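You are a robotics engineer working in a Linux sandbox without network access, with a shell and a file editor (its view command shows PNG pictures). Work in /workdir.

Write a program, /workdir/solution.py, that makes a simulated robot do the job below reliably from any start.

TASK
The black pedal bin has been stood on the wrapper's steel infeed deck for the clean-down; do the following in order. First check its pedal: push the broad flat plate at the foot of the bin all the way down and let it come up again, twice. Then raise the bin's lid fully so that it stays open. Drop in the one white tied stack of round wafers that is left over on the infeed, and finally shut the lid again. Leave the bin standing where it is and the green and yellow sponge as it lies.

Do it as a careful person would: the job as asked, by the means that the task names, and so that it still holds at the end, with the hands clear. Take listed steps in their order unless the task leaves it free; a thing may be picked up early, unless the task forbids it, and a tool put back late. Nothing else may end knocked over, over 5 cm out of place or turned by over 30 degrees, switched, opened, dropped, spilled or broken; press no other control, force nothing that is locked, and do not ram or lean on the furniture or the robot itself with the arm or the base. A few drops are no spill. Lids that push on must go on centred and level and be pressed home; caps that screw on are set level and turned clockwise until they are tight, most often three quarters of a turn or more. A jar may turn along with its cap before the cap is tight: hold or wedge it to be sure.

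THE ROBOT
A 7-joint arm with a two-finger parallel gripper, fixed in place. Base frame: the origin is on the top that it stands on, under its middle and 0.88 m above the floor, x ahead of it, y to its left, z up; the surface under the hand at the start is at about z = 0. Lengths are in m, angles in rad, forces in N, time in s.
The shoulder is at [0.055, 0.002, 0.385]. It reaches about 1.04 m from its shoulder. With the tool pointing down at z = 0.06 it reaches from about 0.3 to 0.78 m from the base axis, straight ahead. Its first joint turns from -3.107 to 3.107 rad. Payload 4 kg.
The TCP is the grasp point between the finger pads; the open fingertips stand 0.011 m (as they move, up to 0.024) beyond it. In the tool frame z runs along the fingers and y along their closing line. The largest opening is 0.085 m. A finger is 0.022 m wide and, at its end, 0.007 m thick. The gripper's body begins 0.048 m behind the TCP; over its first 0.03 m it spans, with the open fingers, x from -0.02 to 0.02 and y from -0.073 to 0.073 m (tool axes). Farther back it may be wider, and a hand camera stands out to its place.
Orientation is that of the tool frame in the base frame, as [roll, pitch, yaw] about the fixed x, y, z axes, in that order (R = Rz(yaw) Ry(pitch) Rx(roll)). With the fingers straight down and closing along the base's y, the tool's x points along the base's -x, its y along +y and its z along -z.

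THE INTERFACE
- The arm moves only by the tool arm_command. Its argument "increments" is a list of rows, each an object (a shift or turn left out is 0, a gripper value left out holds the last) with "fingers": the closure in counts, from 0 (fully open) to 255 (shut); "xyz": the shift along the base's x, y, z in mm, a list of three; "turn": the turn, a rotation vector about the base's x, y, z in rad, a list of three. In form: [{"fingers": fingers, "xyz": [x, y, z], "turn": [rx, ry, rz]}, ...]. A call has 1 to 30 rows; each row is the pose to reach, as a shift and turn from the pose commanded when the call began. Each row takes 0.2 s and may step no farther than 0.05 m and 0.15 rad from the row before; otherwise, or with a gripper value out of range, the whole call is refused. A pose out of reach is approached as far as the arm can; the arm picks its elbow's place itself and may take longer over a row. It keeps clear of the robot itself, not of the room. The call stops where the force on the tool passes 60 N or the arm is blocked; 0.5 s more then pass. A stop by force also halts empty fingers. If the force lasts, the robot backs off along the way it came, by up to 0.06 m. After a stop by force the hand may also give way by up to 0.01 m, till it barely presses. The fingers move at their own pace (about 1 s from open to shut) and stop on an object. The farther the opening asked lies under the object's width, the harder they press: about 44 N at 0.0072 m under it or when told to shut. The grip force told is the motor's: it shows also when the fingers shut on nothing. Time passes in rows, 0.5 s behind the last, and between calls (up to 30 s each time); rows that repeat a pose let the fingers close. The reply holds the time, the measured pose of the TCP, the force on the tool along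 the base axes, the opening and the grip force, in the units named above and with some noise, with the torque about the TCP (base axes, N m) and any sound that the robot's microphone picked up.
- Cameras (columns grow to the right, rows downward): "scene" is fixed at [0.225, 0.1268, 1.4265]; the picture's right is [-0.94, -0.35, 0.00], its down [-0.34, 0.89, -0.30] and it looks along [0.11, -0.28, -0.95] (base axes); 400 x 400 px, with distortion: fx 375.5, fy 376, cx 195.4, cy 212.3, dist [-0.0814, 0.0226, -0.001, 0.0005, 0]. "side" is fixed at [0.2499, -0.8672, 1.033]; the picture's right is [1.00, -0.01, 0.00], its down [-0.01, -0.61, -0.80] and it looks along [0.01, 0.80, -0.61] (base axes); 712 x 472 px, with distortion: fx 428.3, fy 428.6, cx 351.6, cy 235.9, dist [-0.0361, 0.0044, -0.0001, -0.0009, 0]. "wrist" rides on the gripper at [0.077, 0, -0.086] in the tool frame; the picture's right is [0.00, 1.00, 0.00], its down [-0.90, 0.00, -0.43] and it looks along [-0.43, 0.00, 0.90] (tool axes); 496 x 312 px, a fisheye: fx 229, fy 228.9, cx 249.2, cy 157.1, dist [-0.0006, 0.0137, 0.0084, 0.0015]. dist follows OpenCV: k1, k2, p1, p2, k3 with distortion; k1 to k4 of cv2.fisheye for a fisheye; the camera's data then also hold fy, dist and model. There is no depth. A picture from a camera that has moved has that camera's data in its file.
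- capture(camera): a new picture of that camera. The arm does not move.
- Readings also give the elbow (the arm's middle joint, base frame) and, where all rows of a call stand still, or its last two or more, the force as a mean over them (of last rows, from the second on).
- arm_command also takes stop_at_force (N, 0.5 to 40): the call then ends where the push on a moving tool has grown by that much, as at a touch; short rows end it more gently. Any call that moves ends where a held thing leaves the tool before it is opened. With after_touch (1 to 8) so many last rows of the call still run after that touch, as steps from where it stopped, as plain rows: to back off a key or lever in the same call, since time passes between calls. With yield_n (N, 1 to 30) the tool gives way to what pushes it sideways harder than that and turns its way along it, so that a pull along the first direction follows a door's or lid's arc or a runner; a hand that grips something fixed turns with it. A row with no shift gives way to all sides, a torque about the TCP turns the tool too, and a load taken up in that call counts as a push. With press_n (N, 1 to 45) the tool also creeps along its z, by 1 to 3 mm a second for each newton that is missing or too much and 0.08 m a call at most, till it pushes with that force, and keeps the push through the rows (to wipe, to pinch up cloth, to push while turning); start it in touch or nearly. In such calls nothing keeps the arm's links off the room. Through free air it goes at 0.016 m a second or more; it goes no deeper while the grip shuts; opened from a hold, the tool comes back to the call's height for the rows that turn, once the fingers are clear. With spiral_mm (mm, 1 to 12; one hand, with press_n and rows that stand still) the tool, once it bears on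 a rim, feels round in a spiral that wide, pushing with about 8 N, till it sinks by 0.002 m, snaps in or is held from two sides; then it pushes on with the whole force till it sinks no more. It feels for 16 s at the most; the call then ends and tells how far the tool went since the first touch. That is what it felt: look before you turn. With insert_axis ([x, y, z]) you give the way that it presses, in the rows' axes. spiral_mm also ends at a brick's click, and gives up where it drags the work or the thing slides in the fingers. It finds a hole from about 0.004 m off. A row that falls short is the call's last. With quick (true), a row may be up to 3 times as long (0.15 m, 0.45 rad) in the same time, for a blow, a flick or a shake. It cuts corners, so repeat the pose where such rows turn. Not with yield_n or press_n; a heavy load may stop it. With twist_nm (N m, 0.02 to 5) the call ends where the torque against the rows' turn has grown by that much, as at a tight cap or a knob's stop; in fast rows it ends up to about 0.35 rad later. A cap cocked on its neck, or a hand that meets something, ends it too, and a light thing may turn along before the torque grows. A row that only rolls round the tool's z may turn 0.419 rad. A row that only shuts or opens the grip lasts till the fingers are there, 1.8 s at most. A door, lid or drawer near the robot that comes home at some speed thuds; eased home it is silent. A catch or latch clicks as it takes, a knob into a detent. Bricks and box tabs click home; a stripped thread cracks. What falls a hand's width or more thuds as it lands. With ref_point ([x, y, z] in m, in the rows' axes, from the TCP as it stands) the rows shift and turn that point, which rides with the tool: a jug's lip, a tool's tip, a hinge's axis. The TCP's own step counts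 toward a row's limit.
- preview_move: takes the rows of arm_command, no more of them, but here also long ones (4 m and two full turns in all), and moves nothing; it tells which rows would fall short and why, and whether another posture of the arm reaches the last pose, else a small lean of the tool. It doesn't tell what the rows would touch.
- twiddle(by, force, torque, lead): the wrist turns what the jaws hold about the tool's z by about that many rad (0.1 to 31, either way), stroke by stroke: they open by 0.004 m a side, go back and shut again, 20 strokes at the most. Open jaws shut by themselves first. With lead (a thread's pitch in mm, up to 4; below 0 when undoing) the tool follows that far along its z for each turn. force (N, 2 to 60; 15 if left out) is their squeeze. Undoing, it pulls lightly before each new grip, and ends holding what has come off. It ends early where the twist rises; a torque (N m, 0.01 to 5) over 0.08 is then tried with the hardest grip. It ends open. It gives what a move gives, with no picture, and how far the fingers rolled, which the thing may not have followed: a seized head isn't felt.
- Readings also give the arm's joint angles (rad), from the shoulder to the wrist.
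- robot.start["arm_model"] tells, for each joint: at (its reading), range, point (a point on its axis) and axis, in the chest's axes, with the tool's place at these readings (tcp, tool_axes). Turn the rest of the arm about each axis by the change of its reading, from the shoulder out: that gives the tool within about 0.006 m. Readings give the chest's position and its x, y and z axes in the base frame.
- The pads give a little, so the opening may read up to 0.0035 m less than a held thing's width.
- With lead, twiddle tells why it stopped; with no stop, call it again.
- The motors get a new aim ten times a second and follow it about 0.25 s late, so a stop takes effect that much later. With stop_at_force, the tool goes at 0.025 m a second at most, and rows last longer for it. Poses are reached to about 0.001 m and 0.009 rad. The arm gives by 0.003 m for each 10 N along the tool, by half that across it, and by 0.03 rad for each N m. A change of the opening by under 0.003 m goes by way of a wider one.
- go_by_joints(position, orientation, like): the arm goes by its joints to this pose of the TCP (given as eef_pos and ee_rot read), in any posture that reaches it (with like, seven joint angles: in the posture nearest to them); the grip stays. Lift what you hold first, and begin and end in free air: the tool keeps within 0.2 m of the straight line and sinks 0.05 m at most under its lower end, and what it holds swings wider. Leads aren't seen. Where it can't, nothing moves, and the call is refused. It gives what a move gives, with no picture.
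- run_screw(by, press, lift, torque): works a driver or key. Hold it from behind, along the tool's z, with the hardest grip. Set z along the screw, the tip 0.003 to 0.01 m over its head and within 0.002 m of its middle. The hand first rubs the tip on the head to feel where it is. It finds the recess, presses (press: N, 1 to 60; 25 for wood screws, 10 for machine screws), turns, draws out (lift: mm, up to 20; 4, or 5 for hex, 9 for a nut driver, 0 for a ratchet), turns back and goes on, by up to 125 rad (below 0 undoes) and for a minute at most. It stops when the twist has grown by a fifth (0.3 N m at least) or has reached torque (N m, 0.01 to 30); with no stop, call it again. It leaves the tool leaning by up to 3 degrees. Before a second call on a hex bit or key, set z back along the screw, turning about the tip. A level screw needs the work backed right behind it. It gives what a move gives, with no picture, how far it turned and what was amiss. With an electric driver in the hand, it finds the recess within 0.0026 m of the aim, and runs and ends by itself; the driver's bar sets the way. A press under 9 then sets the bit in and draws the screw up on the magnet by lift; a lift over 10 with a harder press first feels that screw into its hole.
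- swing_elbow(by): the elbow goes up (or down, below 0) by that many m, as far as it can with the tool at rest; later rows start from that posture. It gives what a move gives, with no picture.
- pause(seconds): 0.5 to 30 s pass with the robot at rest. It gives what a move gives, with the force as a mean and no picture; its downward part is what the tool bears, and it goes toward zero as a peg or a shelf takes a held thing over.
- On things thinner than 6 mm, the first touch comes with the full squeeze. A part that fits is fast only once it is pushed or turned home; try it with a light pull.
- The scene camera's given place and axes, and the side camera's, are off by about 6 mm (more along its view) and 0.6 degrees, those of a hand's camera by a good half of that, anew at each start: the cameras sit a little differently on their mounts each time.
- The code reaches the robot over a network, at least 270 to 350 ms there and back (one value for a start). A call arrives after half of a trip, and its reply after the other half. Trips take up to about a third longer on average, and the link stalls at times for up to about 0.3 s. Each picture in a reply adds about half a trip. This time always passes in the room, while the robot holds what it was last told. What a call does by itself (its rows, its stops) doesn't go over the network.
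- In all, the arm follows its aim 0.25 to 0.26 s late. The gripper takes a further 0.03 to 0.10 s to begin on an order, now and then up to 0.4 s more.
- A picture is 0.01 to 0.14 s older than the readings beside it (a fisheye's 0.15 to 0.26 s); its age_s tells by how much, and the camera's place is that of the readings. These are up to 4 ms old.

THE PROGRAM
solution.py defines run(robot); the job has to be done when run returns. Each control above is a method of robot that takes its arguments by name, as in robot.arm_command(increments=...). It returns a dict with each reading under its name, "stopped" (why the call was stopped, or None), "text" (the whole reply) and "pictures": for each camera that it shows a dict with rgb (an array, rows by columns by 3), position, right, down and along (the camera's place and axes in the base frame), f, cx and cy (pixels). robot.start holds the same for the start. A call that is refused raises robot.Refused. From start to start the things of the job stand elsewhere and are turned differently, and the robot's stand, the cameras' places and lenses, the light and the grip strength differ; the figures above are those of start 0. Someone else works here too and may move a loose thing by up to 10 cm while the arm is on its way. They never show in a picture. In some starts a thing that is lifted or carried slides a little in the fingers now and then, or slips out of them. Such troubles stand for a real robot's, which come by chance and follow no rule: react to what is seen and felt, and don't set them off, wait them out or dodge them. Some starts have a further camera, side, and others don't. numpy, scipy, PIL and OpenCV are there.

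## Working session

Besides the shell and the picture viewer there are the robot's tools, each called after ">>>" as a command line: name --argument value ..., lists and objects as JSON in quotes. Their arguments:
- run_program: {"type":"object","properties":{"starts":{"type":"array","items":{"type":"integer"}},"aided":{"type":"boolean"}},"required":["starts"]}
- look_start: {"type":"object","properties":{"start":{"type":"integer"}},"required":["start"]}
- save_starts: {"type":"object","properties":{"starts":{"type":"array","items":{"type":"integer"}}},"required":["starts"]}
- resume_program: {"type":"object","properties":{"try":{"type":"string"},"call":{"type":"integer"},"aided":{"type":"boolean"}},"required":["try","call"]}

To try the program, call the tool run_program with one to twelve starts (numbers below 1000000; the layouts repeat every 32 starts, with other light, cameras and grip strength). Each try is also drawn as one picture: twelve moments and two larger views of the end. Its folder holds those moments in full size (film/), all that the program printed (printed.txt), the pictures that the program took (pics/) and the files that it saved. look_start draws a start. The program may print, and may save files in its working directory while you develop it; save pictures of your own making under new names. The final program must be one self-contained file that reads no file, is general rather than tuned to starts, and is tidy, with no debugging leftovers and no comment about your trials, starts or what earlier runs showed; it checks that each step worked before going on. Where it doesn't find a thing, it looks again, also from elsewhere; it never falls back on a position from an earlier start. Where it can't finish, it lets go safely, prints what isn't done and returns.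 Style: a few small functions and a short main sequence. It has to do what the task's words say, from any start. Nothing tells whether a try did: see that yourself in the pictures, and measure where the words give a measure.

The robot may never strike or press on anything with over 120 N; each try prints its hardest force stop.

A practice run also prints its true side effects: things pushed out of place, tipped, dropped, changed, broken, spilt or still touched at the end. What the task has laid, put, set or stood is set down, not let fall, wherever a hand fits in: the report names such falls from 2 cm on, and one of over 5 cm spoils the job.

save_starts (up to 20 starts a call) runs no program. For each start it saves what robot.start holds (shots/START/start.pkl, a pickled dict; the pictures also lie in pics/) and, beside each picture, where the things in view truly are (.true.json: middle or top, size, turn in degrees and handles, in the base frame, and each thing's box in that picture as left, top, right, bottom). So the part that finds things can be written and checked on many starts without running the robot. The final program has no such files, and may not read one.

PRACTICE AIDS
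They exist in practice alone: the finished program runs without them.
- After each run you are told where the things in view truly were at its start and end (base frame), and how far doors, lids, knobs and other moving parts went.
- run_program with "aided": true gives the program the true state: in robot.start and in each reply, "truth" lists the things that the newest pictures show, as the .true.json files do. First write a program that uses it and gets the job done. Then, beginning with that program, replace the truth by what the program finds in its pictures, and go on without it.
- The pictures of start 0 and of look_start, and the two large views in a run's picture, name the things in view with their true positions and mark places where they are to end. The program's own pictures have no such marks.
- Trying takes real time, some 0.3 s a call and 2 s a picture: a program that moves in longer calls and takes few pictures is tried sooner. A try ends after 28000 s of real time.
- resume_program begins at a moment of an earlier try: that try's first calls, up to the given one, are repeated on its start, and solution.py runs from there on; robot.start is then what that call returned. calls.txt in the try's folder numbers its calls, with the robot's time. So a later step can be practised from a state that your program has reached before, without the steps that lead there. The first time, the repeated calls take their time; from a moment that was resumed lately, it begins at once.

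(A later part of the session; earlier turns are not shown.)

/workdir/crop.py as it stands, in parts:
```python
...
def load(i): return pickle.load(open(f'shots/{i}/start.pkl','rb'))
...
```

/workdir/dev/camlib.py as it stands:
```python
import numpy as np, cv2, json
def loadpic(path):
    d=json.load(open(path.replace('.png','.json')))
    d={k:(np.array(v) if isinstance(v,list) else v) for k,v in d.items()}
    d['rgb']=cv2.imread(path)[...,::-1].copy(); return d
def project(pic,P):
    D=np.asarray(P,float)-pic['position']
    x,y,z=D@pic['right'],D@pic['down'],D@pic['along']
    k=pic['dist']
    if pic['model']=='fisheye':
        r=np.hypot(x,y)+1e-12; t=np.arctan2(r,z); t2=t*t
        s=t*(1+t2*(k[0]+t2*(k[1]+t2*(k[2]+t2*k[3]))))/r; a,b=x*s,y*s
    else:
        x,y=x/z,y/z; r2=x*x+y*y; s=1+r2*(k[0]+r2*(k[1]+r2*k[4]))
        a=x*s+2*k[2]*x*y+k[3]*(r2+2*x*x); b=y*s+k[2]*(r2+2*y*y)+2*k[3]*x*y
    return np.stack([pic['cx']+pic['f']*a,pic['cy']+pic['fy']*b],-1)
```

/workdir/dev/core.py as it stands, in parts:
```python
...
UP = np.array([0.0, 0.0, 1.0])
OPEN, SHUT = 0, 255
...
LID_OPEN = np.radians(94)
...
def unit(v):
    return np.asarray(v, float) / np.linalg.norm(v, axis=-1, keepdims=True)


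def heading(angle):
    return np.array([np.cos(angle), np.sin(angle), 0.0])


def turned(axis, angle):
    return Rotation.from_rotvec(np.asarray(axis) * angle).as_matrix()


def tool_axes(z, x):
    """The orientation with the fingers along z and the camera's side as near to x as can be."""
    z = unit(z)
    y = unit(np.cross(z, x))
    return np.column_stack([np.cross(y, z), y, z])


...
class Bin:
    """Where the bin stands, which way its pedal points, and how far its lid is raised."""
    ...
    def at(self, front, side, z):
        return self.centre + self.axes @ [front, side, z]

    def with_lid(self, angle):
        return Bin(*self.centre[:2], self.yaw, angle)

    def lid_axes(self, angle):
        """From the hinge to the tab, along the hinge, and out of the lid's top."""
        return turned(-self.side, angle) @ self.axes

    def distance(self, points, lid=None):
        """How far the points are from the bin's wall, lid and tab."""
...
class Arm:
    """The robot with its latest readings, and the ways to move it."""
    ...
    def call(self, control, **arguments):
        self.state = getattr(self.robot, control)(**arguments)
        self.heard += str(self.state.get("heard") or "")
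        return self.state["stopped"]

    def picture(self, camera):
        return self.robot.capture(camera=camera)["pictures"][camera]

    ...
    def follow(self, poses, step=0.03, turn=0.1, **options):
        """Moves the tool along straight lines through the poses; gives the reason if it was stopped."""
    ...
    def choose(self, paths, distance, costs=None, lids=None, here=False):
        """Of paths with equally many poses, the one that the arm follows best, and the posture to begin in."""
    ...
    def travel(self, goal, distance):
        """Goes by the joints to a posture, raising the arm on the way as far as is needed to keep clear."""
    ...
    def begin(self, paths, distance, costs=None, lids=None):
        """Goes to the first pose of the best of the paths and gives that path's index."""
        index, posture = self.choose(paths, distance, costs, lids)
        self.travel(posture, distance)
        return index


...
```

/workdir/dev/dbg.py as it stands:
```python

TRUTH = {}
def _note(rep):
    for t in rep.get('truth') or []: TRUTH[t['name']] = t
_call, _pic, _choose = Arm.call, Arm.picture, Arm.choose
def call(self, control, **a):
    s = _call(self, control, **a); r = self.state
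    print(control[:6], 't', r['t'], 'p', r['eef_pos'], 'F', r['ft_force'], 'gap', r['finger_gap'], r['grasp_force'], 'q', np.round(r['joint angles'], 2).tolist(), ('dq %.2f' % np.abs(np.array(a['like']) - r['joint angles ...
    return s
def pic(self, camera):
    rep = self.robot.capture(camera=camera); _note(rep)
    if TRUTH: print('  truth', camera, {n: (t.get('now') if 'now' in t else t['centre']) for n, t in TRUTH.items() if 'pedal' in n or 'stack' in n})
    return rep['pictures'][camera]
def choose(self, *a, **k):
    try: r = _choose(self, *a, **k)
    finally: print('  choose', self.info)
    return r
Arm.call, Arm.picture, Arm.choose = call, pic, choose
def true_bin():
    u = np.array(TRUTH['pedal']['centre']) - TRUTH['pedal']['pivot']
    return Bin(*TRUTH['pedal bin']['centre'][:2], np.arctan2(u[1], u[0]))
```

View /workdir/pics/c.png

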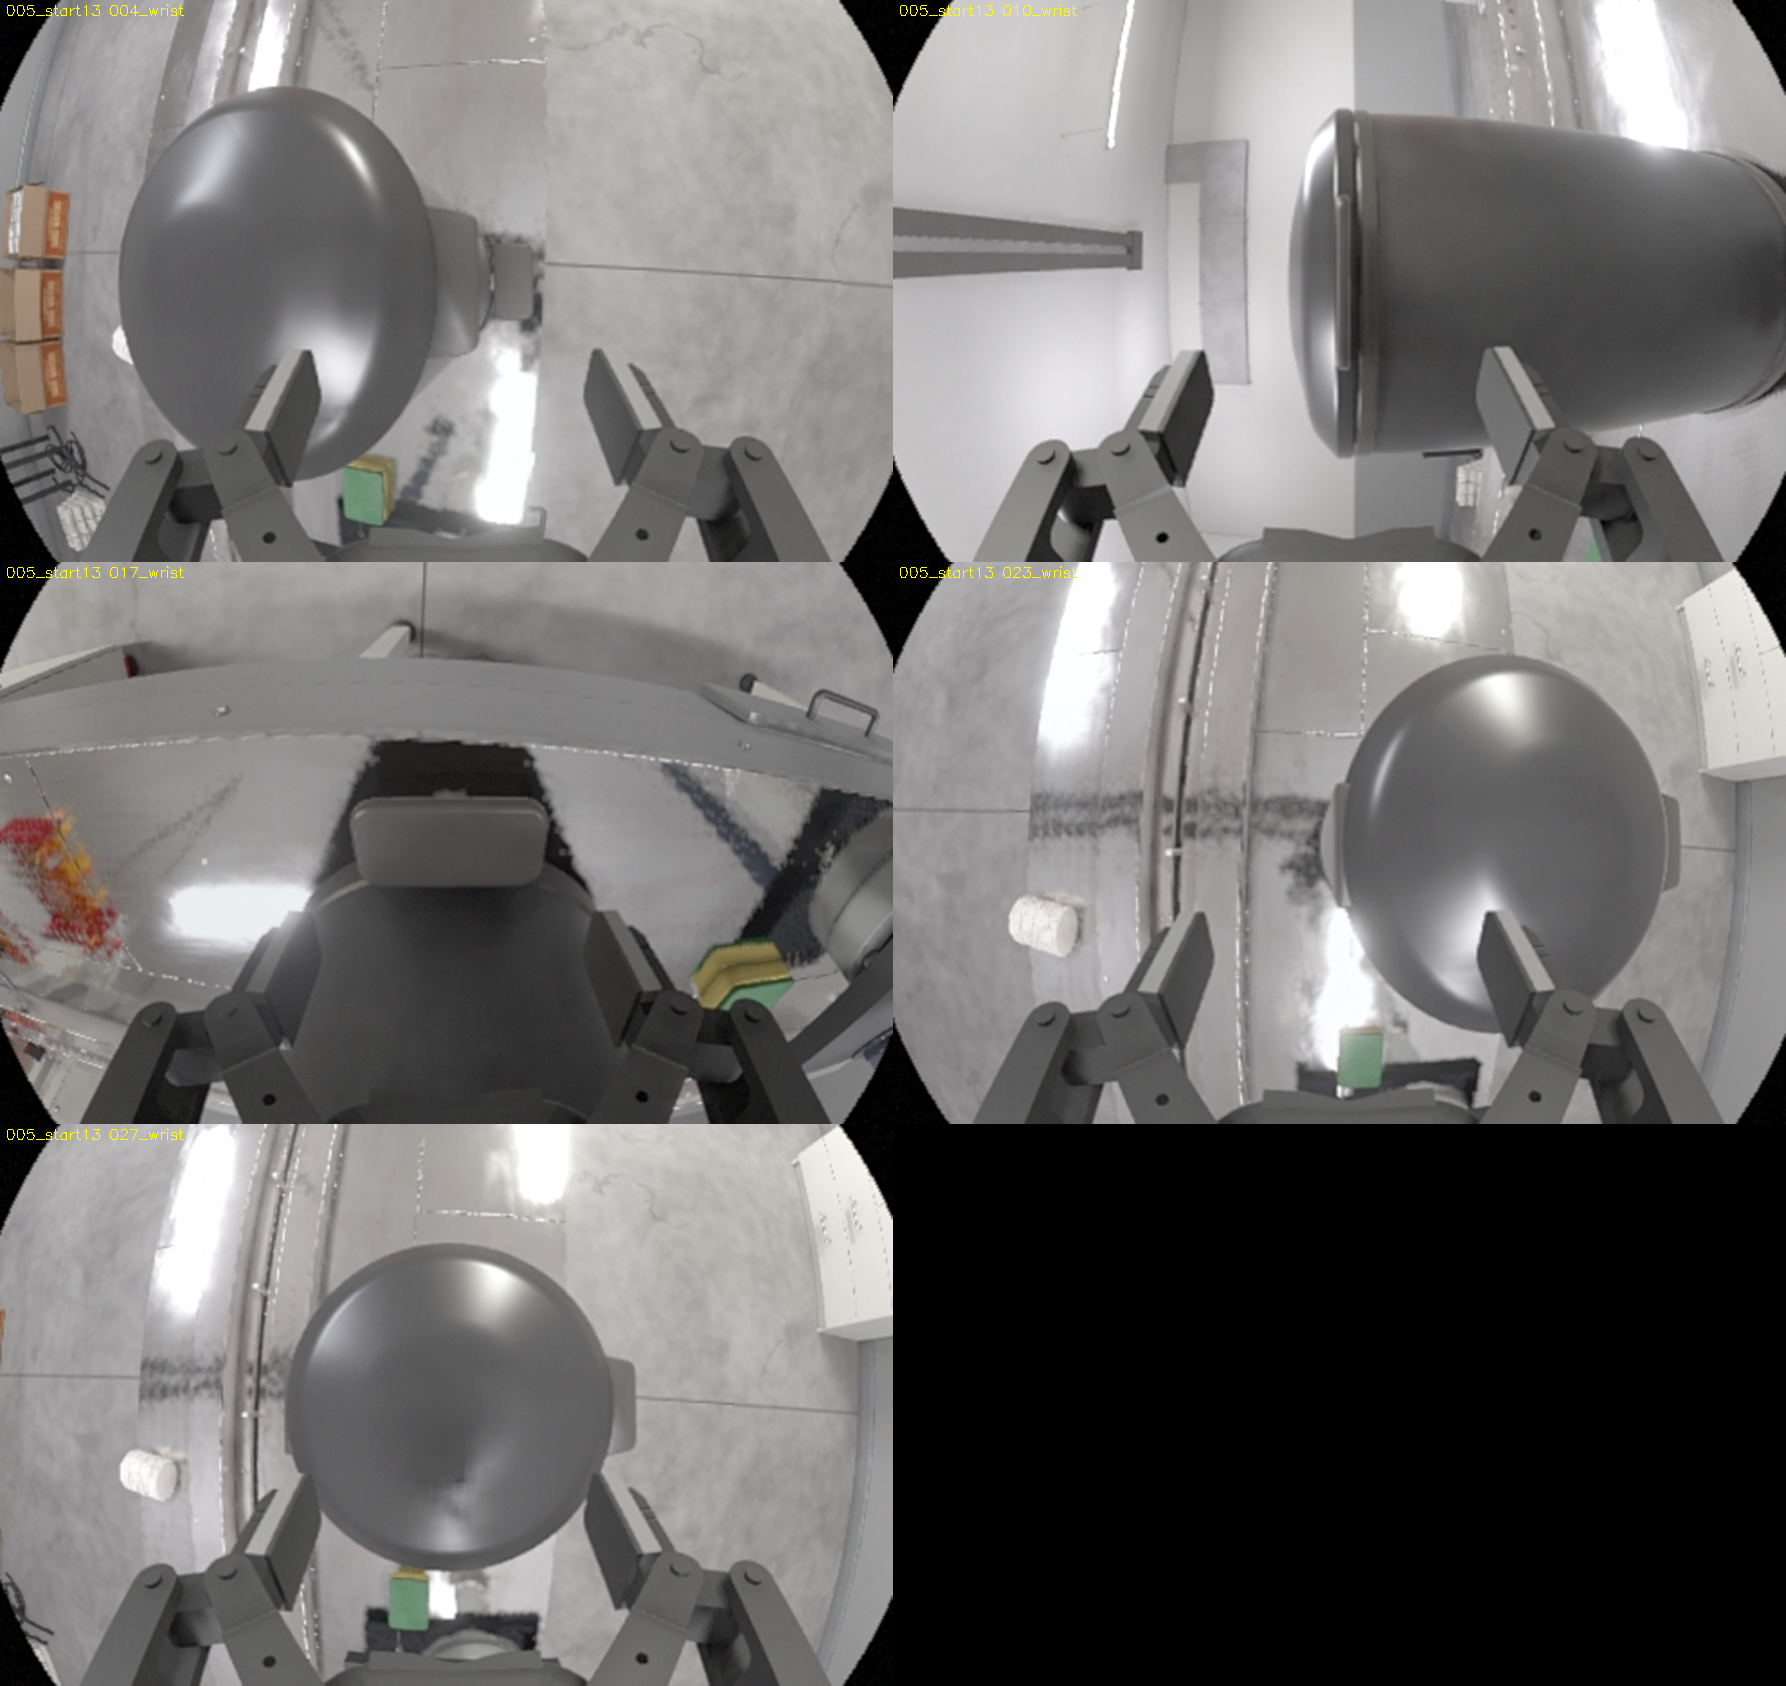

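```bash
cd /workdir; cat > v2.py <<'E'
import sys; sys.path.insert(0,'dev')
from camlib import *
exec(open('dev/core.py').read())
b=Bin(0.527,0.070,np.radians(3.3-90))
d='runs/005_start13/pics/'
def rect(n,fn,ra,rb,s=2000):
    p=loadpic(d+n+'_wrist.png')
    A,B=np.meshgrid(np.arange(*ra,1/s),np.arange(*rb,1/s))
    P=b.centre+np.stack(fn(A,B),-1)@b.axes.T
    uv=project(p,P).astype(np.float32)
    im=cv2.remap((255*(p['rgb'][...,::-1]/255.)**0.6).astype(np.uint8),uv[...,0],uv[...,1],cv2.INTER_CUBIC)
    for a in np.arange(-0.4,0.5,0.01):
        for c in np.arange(-0.4,0.5,0.01):
            big=abs(a*20-round(a*20))<1e-3 and abs(c*20-round(c*20))<1e-3
            cv2.circle(im,(round((a-ra[0])*s),round((c-rb[0])*s)),2 if big else 0,(0,0,255) if big else (0,255,255),-1)
    return im
r1=np.hstack([rect('027',lambda A,B:(A,B,0*A+0.352),(-0.16,0.16),(-0.15,0.15)),rect('004',lambda A,B:(A,B,0*A+0.352),(0.05,0.2),(-0.15,0.15)),rect('023',lambda A,B:(A,B,0*A+0.352),(-0.2,-0.05),(-0.15,0.15)),rect('017',lambda A,B:(A,B,0*A+0.044),(0.05,0.2),(-0.15,0.15))])
r2=np.hstack([rect('010',lambda A,B:(0*A+0.145,A,B),(-0.15,0.15),(0.28,0.42)),rect('010',lambda A,B:(0*A+0.05,A,B),(-0.15,0.15),(0.28,0.42))])
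W=max(r1.shape[1],r2.shape[1]); pad=lambda a:np.pad(a,((0,0),(0,W-a.shape[1]),(0,0)))
cv2.imwrite('pics/c.png',np.vstack([pad(r1),pad(r2[::-1])]))
E
python3 v2.py
```

```text
(no output)
```

View /workdir/pics/c.png

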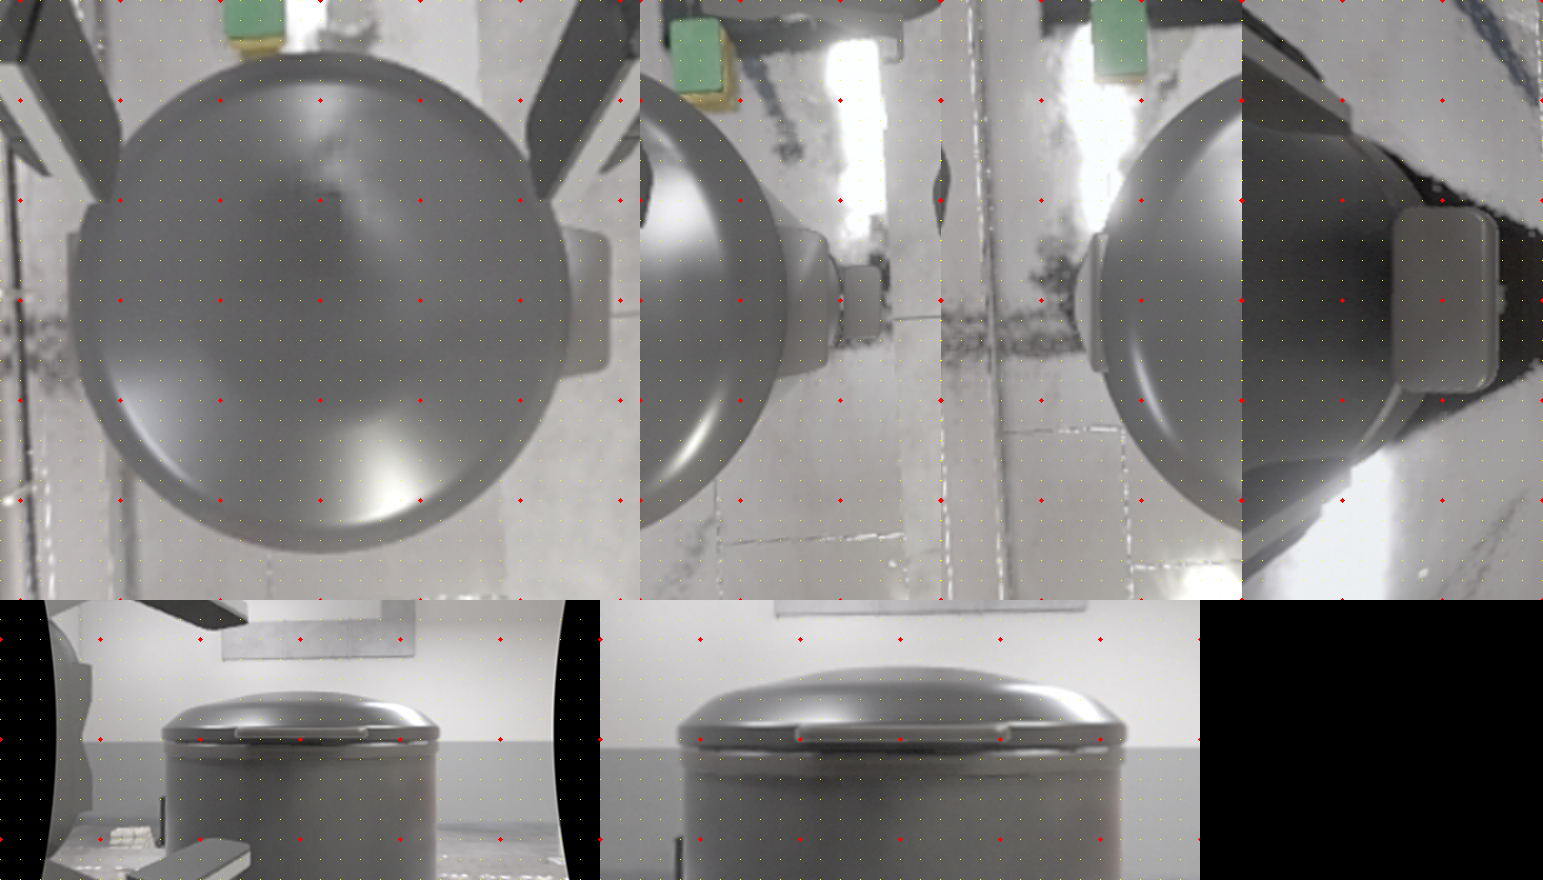

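```bash
cd /workdir; cat > dev/paths.py <<'E'


FORK_GAP = 0.032
TIP_SHUT, TIP_FORK = 0.024, 0.022


def fork_pose(bin_, angle, slant, lean=0.0, back=0.0, lift=0.0):
    """Half-open fingers astride the tab of a lid at this angle.

    They come from the front (slant 0) or from aside, leaning out of the lid's plane, drawn back by some metres,
    with the lower one lifted to the tab (1), the upper one lowered to it (-1), or neither.
    """
    out, side, normal = bin_.lid_axes(angle).T
    flat = np.cos(slant) * out + np.sin(slant) * side
    z = -(np.cos(lean) * flat + np.sin(lean) * normal)
    rot = tool_axes(z, np.sign(slant) * np.cross(flat, normal))
    tips = bin_.hinge + (0.257 + 0.011 * abs(np.sin(slant))) * out + 0.005 * np.sin(slant) * side
    return tips + (0.004 + lift * (FORK_GAP / 2 - 0.003)) * normal - (TIP_FORK + back) * z, rot


def lid_styles():
    styles = []
    for sign, low, high, lean in itertools.product((1, -1), (10, 35, 55, 75), (30, 50, 70, 85, 100), (0, -20)):
        styles.append((sign * np.radians(low), sign * np.radians(high), np.radians(lean)))
    return styles


def lid_path(bin_, style, angles):
    low, high, lean = style
    pose = lambda a, back=0.0: fork_pose(bin_, a, low + (high - low) * a / LID_OPEN, lean * a / LID_OPEN, back)
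    return [pose(angles[0], 0.08)] + [pose(a) for a in angles] + [pose(angles[-1], 0.08)]


def pedal_path(bin_, tilt, swing, roll):
    outward = heading(bin_.yaw + swing)
    z = -np.cos(tilt) * UP - np.sin(tilt) * outward
    rot = tool_axes(z, outward) @ turned(UP, roll)
    return [(bin_.at(front, 0, height) - TIP_SHUT * z, rot) for front, height in ((0.2, 0.16), (0.157, 0.065), (0.157, 0.015))]
E
cat > p1.py <<'E'
import pickle,json,glob,time
exec(open('dev/core.py').read()); exec(open('dev/paths.py').read())
class R: pass
def layout(i):
    r=R(); r.start=pickle.load(open(f'shots/{i}/start.pkl','rb'))
    th={}
    for f in glob.glob(f'shots/{i}/pics/*.true.json'):
        for t in json.load(open(f))['things']: th[t['name']]=t
    t=th['pedal bin']; return r,Bin(*t['centre'][:2],np.radians(t['yaw']-90)),th['long tied wafer stack']
if __name__=='__main__':
  for i in range(32):
    r,b,st=layout(i); arm=Arm(r); t0=time.time()
    S=lid_styles(); ang=np.linspace(0,LID_OPEN,9)
    try:
        k,q=arm.choose([lid_path(b,s,ang) for s in S],b.distance,costs=[abs(s[2])+0.3*abs(s[0]-s[1]) for s in S],lids=np.r_[0,ang,LID_OPEN])
        print(i,'lid',np.degrees(S[k]).round(),*arm.info,round(time.time()-t0,1))
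    except Failed: print(i,'lid FAIL')
    S=list(itertools.product(np.radians([25,35]),np.radians([-40,-20,0,20,40]),np.radians([-60,-30,0,30,60])))
    try:
        k,q=arm.choose([pedal_path(b,*s) for s in S],b.distance,costs=[0.3*(abs(s[2])+abs(s[1])+s[0]) for s in S])
        print(i,'   pedal',np.degrees(S[k]).round(),*arm.info)
    except Failed: print(i,'pedal FAIL')
E
python3 p1.py
```

```text
0 lid [-35. -50.   0.] 0.18 0.042 2.31 [-2.41  0.84  0.    2.17 -0.87  1.65  1.47] 0.6
0    pedal [35.  0.  0.] 0.5 0.029 0.43 [-1.77  0.69  0.    1.95 -0.57  0.99 -0.47]
1 lid [-35. -50.   0.] 0.4 0.042 3.31 [-0.83  0.9   0.    1.88 -1.38  1.64  1.22] 0.6
1    pedal [35.  0.  0.] 0.8 0.029 0.31 [-0.43  0.96  0.    1.28 -0.59  1.24 -0.87]
2 lid [ 10.  30. -20.] 0.05 0.048 4.17 [ 1.33  0.9  -0.4   2.37  1.13  1.82 -1.78] 0.6
2    pedal [ 35. -20.   0.] 0.42 0.029 0.4 [1.03 0.64 0.   2.11 0.81 0.83 0.51]
3 lid [ 10.  30. -20.] 0.26 0.048 3.05 [ 2.24  0.89  0.    1.91  1.23  1.69 -1.25] 0.6
3    pedal [35.  0.  0.] 0.67 0.029 0.35 [1.87 0.73 0.   1.84 0.83 0.87 0.77]
4 lid [-10. -50. -20.] 0.14 0.043 2.94 [-2.21  0.89 -0.4   2.27 -1.19  1.29  1.44] 0.6
4    pedal [35.  0.  0.] 0.36 0.029 0.65 [-1.43  0.62  0.    2.17 -1.1   0.7  -0.57]
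5 lid [ 10.  50. -20.] 0.19 0.043 4.61 [ 2.06  0.84  0.    2.27  1.43  1.58 -1.53] 0.5
5    pedal [35.  0.  0.] 0.46 0.029 0.56 [1.62 0.65 0.   2.07 1.13 0.68 0.7 ]
6 lid [-10. -50.   0.] 0.35 0.042 2.85 [-1.59  0.92 -0.4   2.01 -1.    1.43  1.2 ] 0.6
6    pedal [35.  0.  0.] 0.5 0.029 0.4 [-0.9   0.67  0.    2.01 -0.85  0.83 -0.63]
7 lid [-55. -50.   0.] 0.46 0.041 2.28 [-0.7   1.04  0.    1.43 -1.56  1.58  0.9 ] 0.5
7    pedal [ 35. -40.   0.] 0.49 0.026 0.32 [-0.41  1.19  0.    0.74  2.5  -1.27  1.77]
8 lid [-35. -70.   0.] 0.49 0.038 2.93 [-1.39  1.08 -0.8   2.04 -1.49  0.89  1.38] 0.6
8    pedal [35.  0.  0.] 0.59 0.029 0.28 [-0.54  0.96  0.    1.28  2.46 -1.12  2.1 ]
9 lid FAIL
9    pedal [ 35. -20.   0.] 0.4 0.029 0.41 [0.28 0.63 0.   2.13 0.83 0.81 0.5 ]
10 lid [-55. -50.   0.] 0.44 0.041 2.76 [-0.97  0.93  0.    1.76 -1.51  1.6   1.12] 0.4
10    pedal [ 35. -20.   0.] 0.5 0.029 0.32 [-0.61  1.12  0.    0.89  2.55 -1.38  2.08]
11 lid [-10. -30. -20.] 0.1 0.048 3.27 [-1.68  0.89 -0.4   2.33 -1.1   1.28  1.47] 0.3
11    pedal [35. 20.  0.] 0.48 0.029 0.39 [-0.81  0.65  0.    2.05 -0.78  0.86 -0.54]
12 lid [-55. -50.   0.] 0.41 0.041 2.09 [-0.74  1.12  0.    1.19 -1.51  1.64  0.75] 0.4
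12    pedal [ 35. -40.   0.] 0.1 0.026 0.41 [-0.45  1.35  0.    0.35  2.53 -1.5   1.7 ]
13 lid [-55. -50.   0.] 0.33 0.041 2.61 [-1.15  0.84  0.    2.17 -1.33  1.6   1.44] 0.5
13    pedal [35.  0.  0.] 0.73 0.029 0.33 [-0.58  0.94  0.    1.32 -0.5   1.31 -0.7 ]
14 lid [35. 50.  0.] 0.5 0.042 2.2 [ 1.01  1.05  0.8   1.95  1.04  1.07 -1.02] 0.4
14    pedal [35.  0.  0.] 0.84 0.029 0.31 [0.07 0.92 0.   1.36 0.6  1.21 0.84]
15 lid [-35. -50.   0.] 0.55 0.042 2.34 [-1.19  0.96 -0.4   1.86 -1.08  1.43  1.11] 0.4
15    pedal [35.  0.  0.] 0.81 0.029 0.33 [-0.48  0.91  0.    1.4  -0.55  1.23 -0.75]
16 lid [ 75.  70. -20.] 0.27 0.035 3.61 [-0.07  0.84  0.    2.25  1.73 -1.58  1.52] 0.3
16    pedal [ 35. -20.   0.] 0.44 0.029 0.49 [1.45 0.64 0.   2.09 1.14 0.68 0.68]
17 lid [-55. -50.   0.] 0.48 0.041 2.86 [-0.83  0.91  0.    1.84 -1.59  1.56  1.18] 0.3
17    pedal [ 35. -20.   0.] 0.52 0.029 0.31 [-0.49  1.1   0.    0.94  2.53 -1.32  2.04]
18 lid [ 75.  70. -20.] 0.08 0.035 3.58 [-0.45  0.84  0.    2.33  2.19 -1.56  1.59] 0.5
18    pedal [ 35. -40.   0.] 0.21 0.026 0.55 [1.68 0.58 0.   2.32 0.92 0.73 0.35]
19 lid [-35. -50.   0.] 0.47 0.042 2.62 [-1.16  0.93 -0.4   1.96 -1.15  1.38  1.19] 0.4
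19    pedal [35.  0.  0.] 0.5 0.029 0.33 [-0.43  0.88  0.    1.47  2.55 -1.17  2.38]
20 lid [-55. -50.   0.] 0.39 0.041 2.29 [-1.89  0.87  0.    2.02 -1.27  1.65  1.33] 0.4
20    pedal [35.  0.  0.] 0.65 0.029 0.33 [-1.33  0.99  0.    1.21 -0.46  1.4  -0.67]
21 lid [ 10.  30. -20.] 0.19 0.048 4.01 [ 2.07  0.84  0.    2.25  1.23  1.59 -1.52] 0.4
21    pedal [35.  0.  0.] 0.38 0.029 0.61 [1.6  0.62 0.   2.15 1.06 0.72 0.58]
22 lid [-55. -50.   0.] 0.31 0.041 2.02 [-1.51  1.19  0.    1.02 -1.45  1.73  0.65] 0.5
22 pedal FAIL
23 lid [35. 50.  0.] 0.29 0.042 3.43 [ 0.74  0.87  0.4   2.22  1.41  1.28 -1.44] 0.5
23    pedal [35.  0.  0.] 0.59 0.029 0.32 [ 0.01  0.83  0.    1.59 -2.44 -1.03 -2.3 ]
24 lid [-55. -50.   0.] 0.36 0.041 2.46 [-0.87  0.97  0.    1.64 -1.38  1.68  1.05] 0.5
24    pedal [ 35. -20.   0.] 0.6 0.029 0.33 [-0.48  1.12  0.    0.89 -0.55  1.44 -0.97]
25 lid [-55. -50.   0.] 0.41 0.041 2.57 [-1.14  0.86  0.    2.08 -1.33  1.62  1.37] 0.5
25    pedal [35.  0.  0.] 0.67 0.029 0.33 [-0.59  0.98  0.    1.22 -0.48  1.37 -0.71]
26 lid [-55. -50.   0.] 0.35 0.041 2.43 [-0.81  0.97  0.    1.62 -1.37  1.69  1.04] 0.5
26    pedal [ 35. -20.   0.] 0.58 0.029 0.33 [-0.41  1.13  0.    0.86 -0.55  1.46 -0.97]
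27 lid [-10. -50.   0.] 0.5 0.042 2.51 [-1.33  1.13 -0.8   1.77 -0.75  1.26  0.83] 0.5
27    pedal [35.  0.  0.] 0.42 0.029 0.36 [-0.49  0.75  0.    1.8   2.4  -0.95  2.42]
28 lid [-10. -50. -20.] 0.27 0.043 2.81 [-1.49  1.07 -0.8   2.15 -1.1   0.98  1.21] 0.5
28    pedal [35.  0.  0.] 0.51 0.029 0.45 [-0.52  0.67  0.    2.02 -1.02  0.74 -0.7 ]
29 lid [10. 50.  0.] 0.22 0.042 3.08 [ 1.58  0.85  0.    2.1   0.96  1.68 -1.42] 0.5
29    pedal [35.  0.  0.] 0.32 0.029 0.48 [1.13 0.62 0.   2.16 0.85 0.8  0.48]
30 lid [-75. -70. -20.] 0.14 0.035 3.74 [ 0.93  0.84  0.    2.39 -1.59 -1.57 -1.65] 0.5
30    pedal [35.  0.  0.] 0.34 0.029 0.64 [-0.53  0.61  0.    2.19 -1.44  0.56 -0.62]
31 lid [-55. -50.   0.] 0.29 0.041 1.95 [-1.9   0.94  0.    1.72 -1.2   1.76  1.13] 0.5
31    pedal [35.  0.  0.] 0.3 0.029 0.34 [-1.37  1.11  0.    0.93  2.75 -1.59  2.5 ]
```

```bash
cd /workdir; cat > dev/paths.py <<'E'


FORK_GAP, FORK_NARROWS = 0.03, np.radians(60)
STACK_RADIUS, STACK_HALF = 0.037, 0.044


def tip_length(gap):
    """How far the fingertips stand beyond the TCP at this opening."""
    return 0.024 - 0.013 * (gap / 0.085) ** 2


def fork_gap(style, angle):
    return FORK_GAP + (0.07 * style[2] if angle < FORK_NARROWS else 0)


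def fork_pose(bin_, style, angle, below=0.0, back=0.0):
    """Half-open fingers astride the tab of the lid at this angle, the lower one that far below it.

    The style gives the hand's slant from the front and its lean out of the lid's plane, each for the shut and the
    open lid, and which way round the hand is.
    """
    slant, lean = (np.interp(angle, [0, LID_OPEN], ends) for ends in (style[:2], style[2:4]))
    gap, aside = fork_gap(style, angle), np.sin(slant)
    out, side, normal = bin_.lid_axes(angle).T
    flat = np.cos(slant) * out + aside * side
    z, across = -np.cos(lean) * flat - np.sin(lean) * normal, np.cos(lean) * normal - np.sin(lean) * flat
    dip = (0.013 + 0.008 * abs(aside)) * np.tan(max(lean, 0))
    lower_tip = (bin_.hinge + (0.257 + 0.011 * abs(aside)) * out + 0.015 * aside ** 3 * side
                 + (0.001 - dip - below) * normal - 0.015 * np.sin(max(-lean, 0)) * abs(aside) * flat)
    return lower_tip + gap / 2 * across - (tip_length(gap) + back) * z, tool_axes(z, style[4] * np.cross(flat, normal))


def lid_styles():
    styles = []
    for sign, low, high, lean_low, lean_high in itertools.product(
            (1, -1), (-15, 10, 35, 55, 75), (40, 60, 80), (0, 18, 33), (0, -20)):
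        styles.append(np.r_[np.radians([sign * low, sign * high, lean_low, lean_high]), sign])
    return np.array(styles)


def lid_path(bin_, style, angles):
    return ([fork_pose(bin_, style, angles[0], 0.01, 0.06)] + [fork_pose(bin_, style, a, 0.005) for a in angles]
            + [fork_pose(bin_, style, angles[-1], 0.01, 0.06)])


def pedal_path(bin_, tilt, lean):
    """Shut fingers before the pedal, just over it, and at the end of its travel."""
    z = unit(-UP - np.tan(tilt) * bin_.front - np.tan(lean) * bin_.side)
    return [(bin_.at(front, 0, height) - tip_length(0) * z, tool_axes(z, bin_.front))
            for front, height in ((0.185, 0.14), (0.159, 0.062), (0.159, 0.015))]


def grasp_path(centre, axis, roll, pitch, sign):
    """Open fingers over the lying stack, round it, and lifted. The hand is rolled round its axis and pitched along it."""
    z = np.cos(pitch) * turned(axis, roll) @ unit(-UP + axis[2] * axis) + np.sin(pitch) * axis
    rot = tool_axes(z, sign * axis)
    back = max(0.0, STACK_RADIUS / np.cos(pitch) + 0.012 * np.tan(abs(pitch)) - 0.043)
    grip = centre - back * z
    return [(grip - 0.09 * z, rot), (grip, rot), (grip - 0.06 * z + 0.04 * UP, rot)]


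def drop_path(bin_, roll, tilt, depth):
    inward = unit(bin_.centre - [0.06, 0, 0])
    poses = []
    for height, share in zip(np.linspace(0.45, depth, 5), (1, 0.8, 0.5, 0.3, 0.2)):
        rot = tool_axes(-UP + np.tan(tilt * share) * inward, turned(UP, roll) @ inward)
        poses.append((bin_.at(0.008, 0, height) - 0.015 * rot[:, 0] + 0.1 * np.tan(tilt * share) * inward * (height < 0.3), rot))
    return poses
E
cat > p2.py <<'E'
from p1 import *
for i in range(32):
    r,b,st=layout(i); arm=Arm(r); t0=time.time(); o=f'{i:2}'
    def tr(name,S,paths,dist,costs,lids=None):
        try:
            k,q=arm.choose(paths,dist,costs=costs,lids=lids)
            return f' | {name} {np.degrees(S[k])[:4].round().astype(int)} {arm.info[0]} {arm.info[1]}'
        except Failed: return f' | {name} FAIL'
    S=lid_styles(); ang=np.linspace(0,LID_OPEN,9)
    o+=tr('lid',S,[lid_path(b,s,ang) for s in S],b.distance,[0.5*s[2]+0.7*abs(s[3])+0.1*abs(s[0]-s[1]) for s in S],np.r_[0,ang,LID_OPEN])
    S=np.radians(list(itertools.product([22,30,38],[-40,-25,-12,0,12,25,40])))
    o+=tr('ped',S,[pedal_path(b,*s) for s in S],b.distance,[0.4*abs(s[1])+0.3*s[0] for s in S])
    bo=b.with_lid(LID_OPEN)
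    S=np.array(list(itertools.product(np.radians([-28,-18,-9,0,9,18,28]),np.radians([-40,-30,-20,-10,0,10,20,30,40]),(1,-1))))
    o+=tr('gr',S[:,:2],[grasp_path(np.array(st['centre']),heading(np.radians(st['yaw'])),*s) for s in S],bo.distance,[1.5*(s[0]**2+s[1]**2) for s in S])
    S=np.radians(list(itertools.product(range(0,360,30),[0,12,24])))
    o+=tr('dr',S,[drop_path(b,*s,0.1) for s in S],bo.distance,[s[1] for s in S])
    print(o,round(time.time()-t0,1))
E
python3 p2.py
```

```text
 0 | lid [-10 -60   0   0] 0.28 0.04 | ped [30  0] 0.46 0.034 | gr [0 0] 0.68 0.054 | dr [330   0] 0.31 0.026 1.7
 1 | lid [-35 -40   0   0] 0.42 0.042 | ped [30  0] 0.92 0.034 | gr [0 0] 0.66 0.054 | dr [0 0] 0.39 0.027 1.6
 2 | lid [-15  60   0   0] 0.35 0.04 | ped [ 30 -12] 0.4 0.032 | gr [-18  20] 0.39 0.032 | dr [240   0] 0.51 0.027 1.6
 3 | lid [ 10  40   0 -20] 0.37 0.044 | ped [30  0] 0.66 0.034 | gr [-9  0] 0.34 0.045 | dr [30  0] 0.43 0.027 1.5
 4 | lid [ 15 -60   0   0] 0.31 0.04 | ped [30  0] 0.36 0.034 | gr [0 0] 0.77 0.054 | dr [120   0] 0.44 0.027 1.6
 5 | lid [-15  80   0 -20] 0.33 0.041 | ped [30  0] 0.47 0.034 | gr [ -9 -10] 0.28 0.044 | dr [240   0] 0.3 0.027 1.5
 6 | lid [-10 -60   0   0] 0.33 0.04 | ped [30  0] 0.49 0.034 | gr [0 0] 0.67 0.054 | dr [150   0] 0.41 0.027 1.6
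 7 | lid [-55 -40   0   0] 0.48 0.04 | ped [ 22 -25] 0.31 0.02 | gr [0 0] 0.61 0.054 | dr [30 12] 0.47 0.026 1.6
 8 | lid [-10 -60   0   0] 0.33 0.04 | ped [30  0] 0.53 0.034 | gr [9 0] 0.43 0.045 | dr [150  12] 0.31 0.027 1.6
 9 | lid [-15  60   0   0] 0.33 0.04 | ped [ 30 -12] 0.38 0.032 | gr [  9 -20] 0.52 0.042 | dr [240   0] 0.5 0.027 0.9
10 | lid [-55 -40   0   0] 0.46 0.04 | ped [30  0] 0.35 0.034 | gr [-9  0] 0.57 0.045 | dr [0 0] 0.32 0.027 0.9
11 | lid [ 15 -60   0   0] 0.41 0.04 | ped [30 12] 0.46 0.032 | gr [0 0] 0.48 0.054 | dr [330   0] 0.52 0.027 0.9
12 | lid [-55 -40   0   0] 0.42 0.04 | ped [ 22 -25] 0.33 0.02 | gr [0 0] 0.34 0.054 | dr [30 12] 0.44 0.026 0.9
13 | lid [-55 -60   0   0] 0.3 0.04 | ped [30  0] 0.87 0.034 | gr [0 0] 0.44 0.054 | dr [0 0] 0.54 0.027 0.9
14 | lid [35 40  0  0] 0.41 0.042 | ped [30  0] 0.96 0.034 | gr [ -9 -30] 0.41 0.042 | dr [0 0] 0.43 0.027 0.9
15 | lid [-35 -60   0   0] 0.5 0.04 | ped [30  0] 0.95 0.034 | gr [0 0] 0.83 0.054 | dr [0 0] 0.51 0.027 0.9
16 | lid [ 75  80   0 -20] 0.27 0.039 | ped [30  0] 0.3 0.034 | gr [ 0 30] 0.34 0.051 | dr [60 12] 0.66 0.028 0.9
17 | lid [-35 -40   0   0] 0.3 0.042 | ped [30  0] 0.4 0.034 | gr [0 0] 0.79 0.054 | dr [ 0 12] 0.67 0.027 0.9
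18 | lid [75 80  0  0] 0.09 0.036 | ped [ 22 -25] 0.29 0.02 | gr [-9 30] 0.44 0.042 | dr [270   0] 0.53 0.027 0.9
19 | lid [-35 -60   0   0] 0.44 0.04 | ped [30  0] 0.48 0.034 | gr [0 0] 0.96 0.054 | dr [150   0] 0.4 0.027 0.9
20 | lid [-55 -60   0   0] 0.41 0.04 | ped [30  0] 0.8 0.034 | gr [0 0] 0.77 0.054 | dr [0 0] 0.55 0.027 0.9
21 | lid [-15  60   0   0] 0.29 0.04 | ped [30  0] 0.38 0.034 | gr [ -9 -20] 0.35 0.042 | dr [30  0] 0.48 0.027 1.0
22 | lid [-55 -40   0   0] 0.33 0.04 | ped [ 22 -25] 0.43 0.02 | gr [0 0] 0.62 0.054 | dr [30 12] 0.6 0.026 0.9
23 | lid [10 60  0  0] 0.64 0.04 | ped [30  0] 0.58 0.034 | gr [-18 -10] 0.32 0.034 | dr [210   0] 0.34 0.027 0.9
24 | lid [-55 -60   0   0] 0.42 0.04 | ped [30  0] 0.43 0.034 | gr [0 0] 0.34 0.054 | dr [0 0] 0.43 0.026 0.9
25 | lid [-55 -60   0   0] 0.37 0.04 | ped [30  0] 0.82 0.034 | gr [0 0] 0.92 0.054 | dr [0 0] 0.53 0.027 0.9
26 | lid [-55 -60   0   0] 0.44 0.04 | ped [30  0] 0.4 0.034 | gr [0 0] 0.83 0.054 | dr [210   0] 0.37 0.025 0.9
27 | lid [-10 -60   0   0] 0.51 0.04 | ped [30  0] 0.51 0.034 | gr [0 0] 0.54 0.054 | dr [150   0] 0.41 0.027 0.9
28 | lid [ 15 -80   0   0] 0.54 0.036 | ped [30  0] 0.32 0.034 | gr [0 0] 0.47 0.054 | dr [120   0] 0.35 0.027 0.9
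29 | lid [-15  60   0   0] 0.32 0.04 | ped [30  0] 0.31 0.034 | gr [-9  0] 0.32 0.045 | dr [30  0] 0.55 0.027 0.9
30 | lid [ 15 -80   0 -20] 0.33 0.041 | ped [30  0] 0.4 0.034 | gr [ 9 10] 0.43 0.044 | dr [300  12] 0.65 0.027 0.9
31 | lid [-55 -60   0   0] 0.3 0.04 | ped [30  0] 0.63 0.034 | gr [0 0] 0.61 0.054 | dr [30  0] 0.56 0.027 0.8
```

```bash
cd /workdir; cat > p3.py <<'E'
from p1 import *
def styles(lows,highs,ll,lh):
    return np.array([np.r_[np.radians([s*a,s*b,c,d]),s] for s,a,b,c,d in itertools.product((1,-1),lows,highs,ll,lh)])
F={'A':styles((-50,-30,-15,10,35,55,75),(25,40,60,80,95),(0,),(0,-20)),'B':styles((-50,-30,-15,10,35,55,75),(25,40,60,80,95),(0,18,33),(0,-20))}
ang=np.linspace(0,LID_OPEN,9)
r,b,st=layout(18); arm=Arm(r)
for i in range(32):
    _,b,_=layout(i); d=b.centre-[0.06,0,0]
    print(i,round(np.linalg.norm(d),2),round(np.degrees((b.yaw-np.arctan2(-d[1],-d[0])+np.pi)%(2*np.pi)-np.pi)),end='; ')
print()
for rad in (0.36,0.42,0.48,0.54,0.6,0.68):
  o=''
  for rel in (0,15,30,45,60,80,100,120):
    b=Bin(0.06+rad,0,np.pi+np.radians(rel)); o+=' |'
    for n,S in F.items():
        try:
            k,q=arm.choose([lid_path(b,s,ang) for s in S],b.distance,costs=[0.5*s[2]+0.7*abs(s[3])+0.1*abs(s[0]-s[1]) for s in S],lids=np.r_[0,ang,LID_OPEN])
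            o+=f' {arm.info[0]:.2f}'
        except Failed: o+=' FAIL'
  print(rad,o,flush=True)
E
python3 p3.py
```

```text
0 0.36 68; 1 0.56 74; 2 0.48 -40; 3 0.55 -54; 4 0.52 42; 5 0.58 -41; 6 0.49 53; 7 0.66 97; 8 0.66 63; 9 0.48 -38; 10 0.59 93; 11 0.49 41; 12 0.66 103; 13 0.47 84; 14 0.55 -73; 15 0.5 78; 16 0.61 -26; 17 0.61 89; 18 0.47 -21; 19 0.51 73; 20 0.46 91; 21 0.52 -44; 22 0.64 109; 23 0.56 -63; 24 0.54 100; 25 0.48 88; 26 0.54 100; 27 0.51 60; 28 0.56 45; 29 0.43 -51; 30 0.61 31; 31 0.45 103; 
0.36  | 0.30 0.30 | 0.19 0.29 | 0.24 0.24 | 0.22 0.31 | 0.26 0.26 | 0.29 0.29 | 0.30 0.30 | 0.23 0.23
0.42  | 0.35 0.35 | 0.22 0.29 | 0.32 0.32 | 0.40 0.40 | 0.33 0.33 | 0.31 0.31 | 0.32 0.32 | 0.35 0.35
0.48  | 0.32 0.32 | 0.23 0.23 | 0.31 0.31 | 0.43 0.43 | 0.46 0.46 | 0.33 0.33 | 0.34 0.34 | 0.37 0.37
0.54  | 0.33 0.33 | 0.34 0.34 | 0.33 0.33 | 0.42 0.42 | 0.57 0.57 | 0.35 0.35 | 0.43 0.43 | 0.41 0.41
0.6  | FAIL FAIL | 0.29 0.29 | 0.45 0.45 | 0.30 0.30 | 0.33 0.33 | 0.39 0.39 | 0.41 0.41 | 0.45 0.45
0.68  | FAIL FAIL | FAIL FAIL | 0.34 0.34 | 0.46 0.46 | 0.35 0.35 | 0.44 0.44 | 0.47 0.47 | 0.52 0.52
```

```bash
cd /workdir; python3 - <<'E'
s=open('dev/paths.py').read()
a=s.index('def fork_gap'); b=s.index('def pedal_path')
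s=s[:a]+'''def fork_pose(bin_, style, angle, offset=0.0, back=0.0):
    """Half-open fingers astride the tab of the lid at this angle, shifted toward the lid's top by offset.

    The style gives the hand's slant from the front at the shut and at the open lid, its lean out of the open
    lid's plane, and which way round it is.
    """
    share = angle / LID_OPEN
    slant, lean = style[0] + share * (style[1] - style[0]), share * style[2]
    out, side, normal = bin_.lid_axes(angle).T
    aside = np.sin(slant)
    flat = np.cos(slant) * out + aside * side
    z = np.sin(lean) * normal - np.cos(lean) * flat
    middle = (bin_.hinge + (0.257 + 0.011 * abs(aside)) * out + 0.015 * aside ** 3 * side + (0.004 + offset) * normal)
    return (middle - (tip_length(FORK_GAP) - FORK_GAP / 2 * np.tan(lean) + back) * z,
            tool_axes(z, style[3] * np.cross(flat, normal)))


def lid_styles():
    slants = itertools.product((1, -1), (-50, -30, -15, 10, 35, 55, 75), (40, 60, 80, 95), (0, 18, 32))
    return np.array([np.r_[np.radians([sign * low, sign * high, lean]), sign] for sign, low, high, lean in slants])


def lid_path(bin_, style, angles):
    return ([fork_pose(bin_, style, angles[0], back=0.06)] + [fork_pose(bin_, style, a) for a in angles]
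            + [fork_pose(bin_, style, angles[-1], back=0.06)])


'''+s[b:]
s=s.replace('FORK_GAP, FORK_NARROWS = 0.03, np.radians(60)','FORK_GAP = 0.032')
open('dev/paths.py','w').write(s)
E
cat > dev/e4.py <<'E'
def closure(gap): return 255*(1-gap/0.085)
def run(robot):
    _note(robot.start); arm = Arm(robot); b = true_bin(); bo=b.with_lid(LID_OPEN)
    S=np.radians(list(itertools.product([22,30,38],[-40,-25,-12,0,12,25,40])))
    P=[pedal_path(b,*s) for s in S]
    arm.grip(SHUT)
    path=P[arm.begin(P,b.distance,[0.4*abs(s[1])+0.3*s[0] for s in S])]
    arm.follow(path[1:2])
    for k in range(2):
        arm.follow([(path[2][0]-0.012*UP,path[2][1])],step=0.004,stop_at_force=22)
        arm.picture('scene')
        arm.follow(path[1:2],step=0.004)
    arm.follow(path[:1])
    def lid(ang):
        S=lid_styles()
        s=S[arm.begin([lid_path(b,s,ang) for s in S],b.with_lid(ang[0]).distance,[0.8*s[2]+0.1*abs(s[0]-s[1]) for s in S],np.r_[ang[0],ang,ang[-1]])]
        print(np.degrees(s))
        path=lid_path(b,s,ang)
        arm.picture('wrist')
        arm.follow(path[1:2],step=0.01,stop_at_force=4)
        arm.picture('wrist')
        for k in range(2,len(path)-1,2):
            arm.follow(path[k:k+2],step=0.015); arm.picture('scene')
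        arm.picture('wrist')
        arm.follow(path[-1:],step=0.01)
        arm.picture('scene')
    arm.grip(closure(FORK_GAP))
    lid(np.linspace(0,LID_OPEN,17))
    arm.grip(OPEN)
    st=TRUTH['long tied wafer stack']
    S=np.array(list(itertools.product(np.radians([-28,-18,-9,0,9,18,28]),np.radians([-40,-30,-20,-10,0,10,20,30,40]),(1,-1))))
    P=[grasp_path(np.array(st['centre']),heading(np.radians(st['yaw'])),*s) for s in S]
    path=P[arm.begin(P,bo.distance,[1.5*(s[0]**2+s[1]**2) for s in S])]
    arm.picture('wrist')
    arm.follow(path[1:2],step=0.01,stop_at_force=8); arm.picture('wrist')
    arm.grip(closure(0.066)); 
    arm.follow(path[2:],step=0.015); arm.call('pause',seconds=1); arm.picture('wrist')
    S=np.radians(list(itertools.product(range(0,360,30),[0,12,24])))
    P=[drop_path(b,*s,0.3) for s in S]
    path=P[arm.begin(P,lambda p:bo.distance(p)-0.02,[s[1] for s in S])]
    arm.follow(path[1:],step=0.015); arm.picture('wrist')
    arm.grip(OPEN); arm.call('pause',seconds=1); arm.picture('wrist')
    arm.follow(path[::-1],step=0.015);  arm.picture('wrist')
    arm.grip(closure(FORK_GAP))
    lid(np.linspace(LID_OPEN,0,17))
E
sed -i 's/lambda p:bo.distance(p)-0.02/bo.distance/' dev/e4.py
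cat dev/core.py dev/paths.py dev/dbg.py dev/e4.py > solution.py
```

```text
(no output)
```

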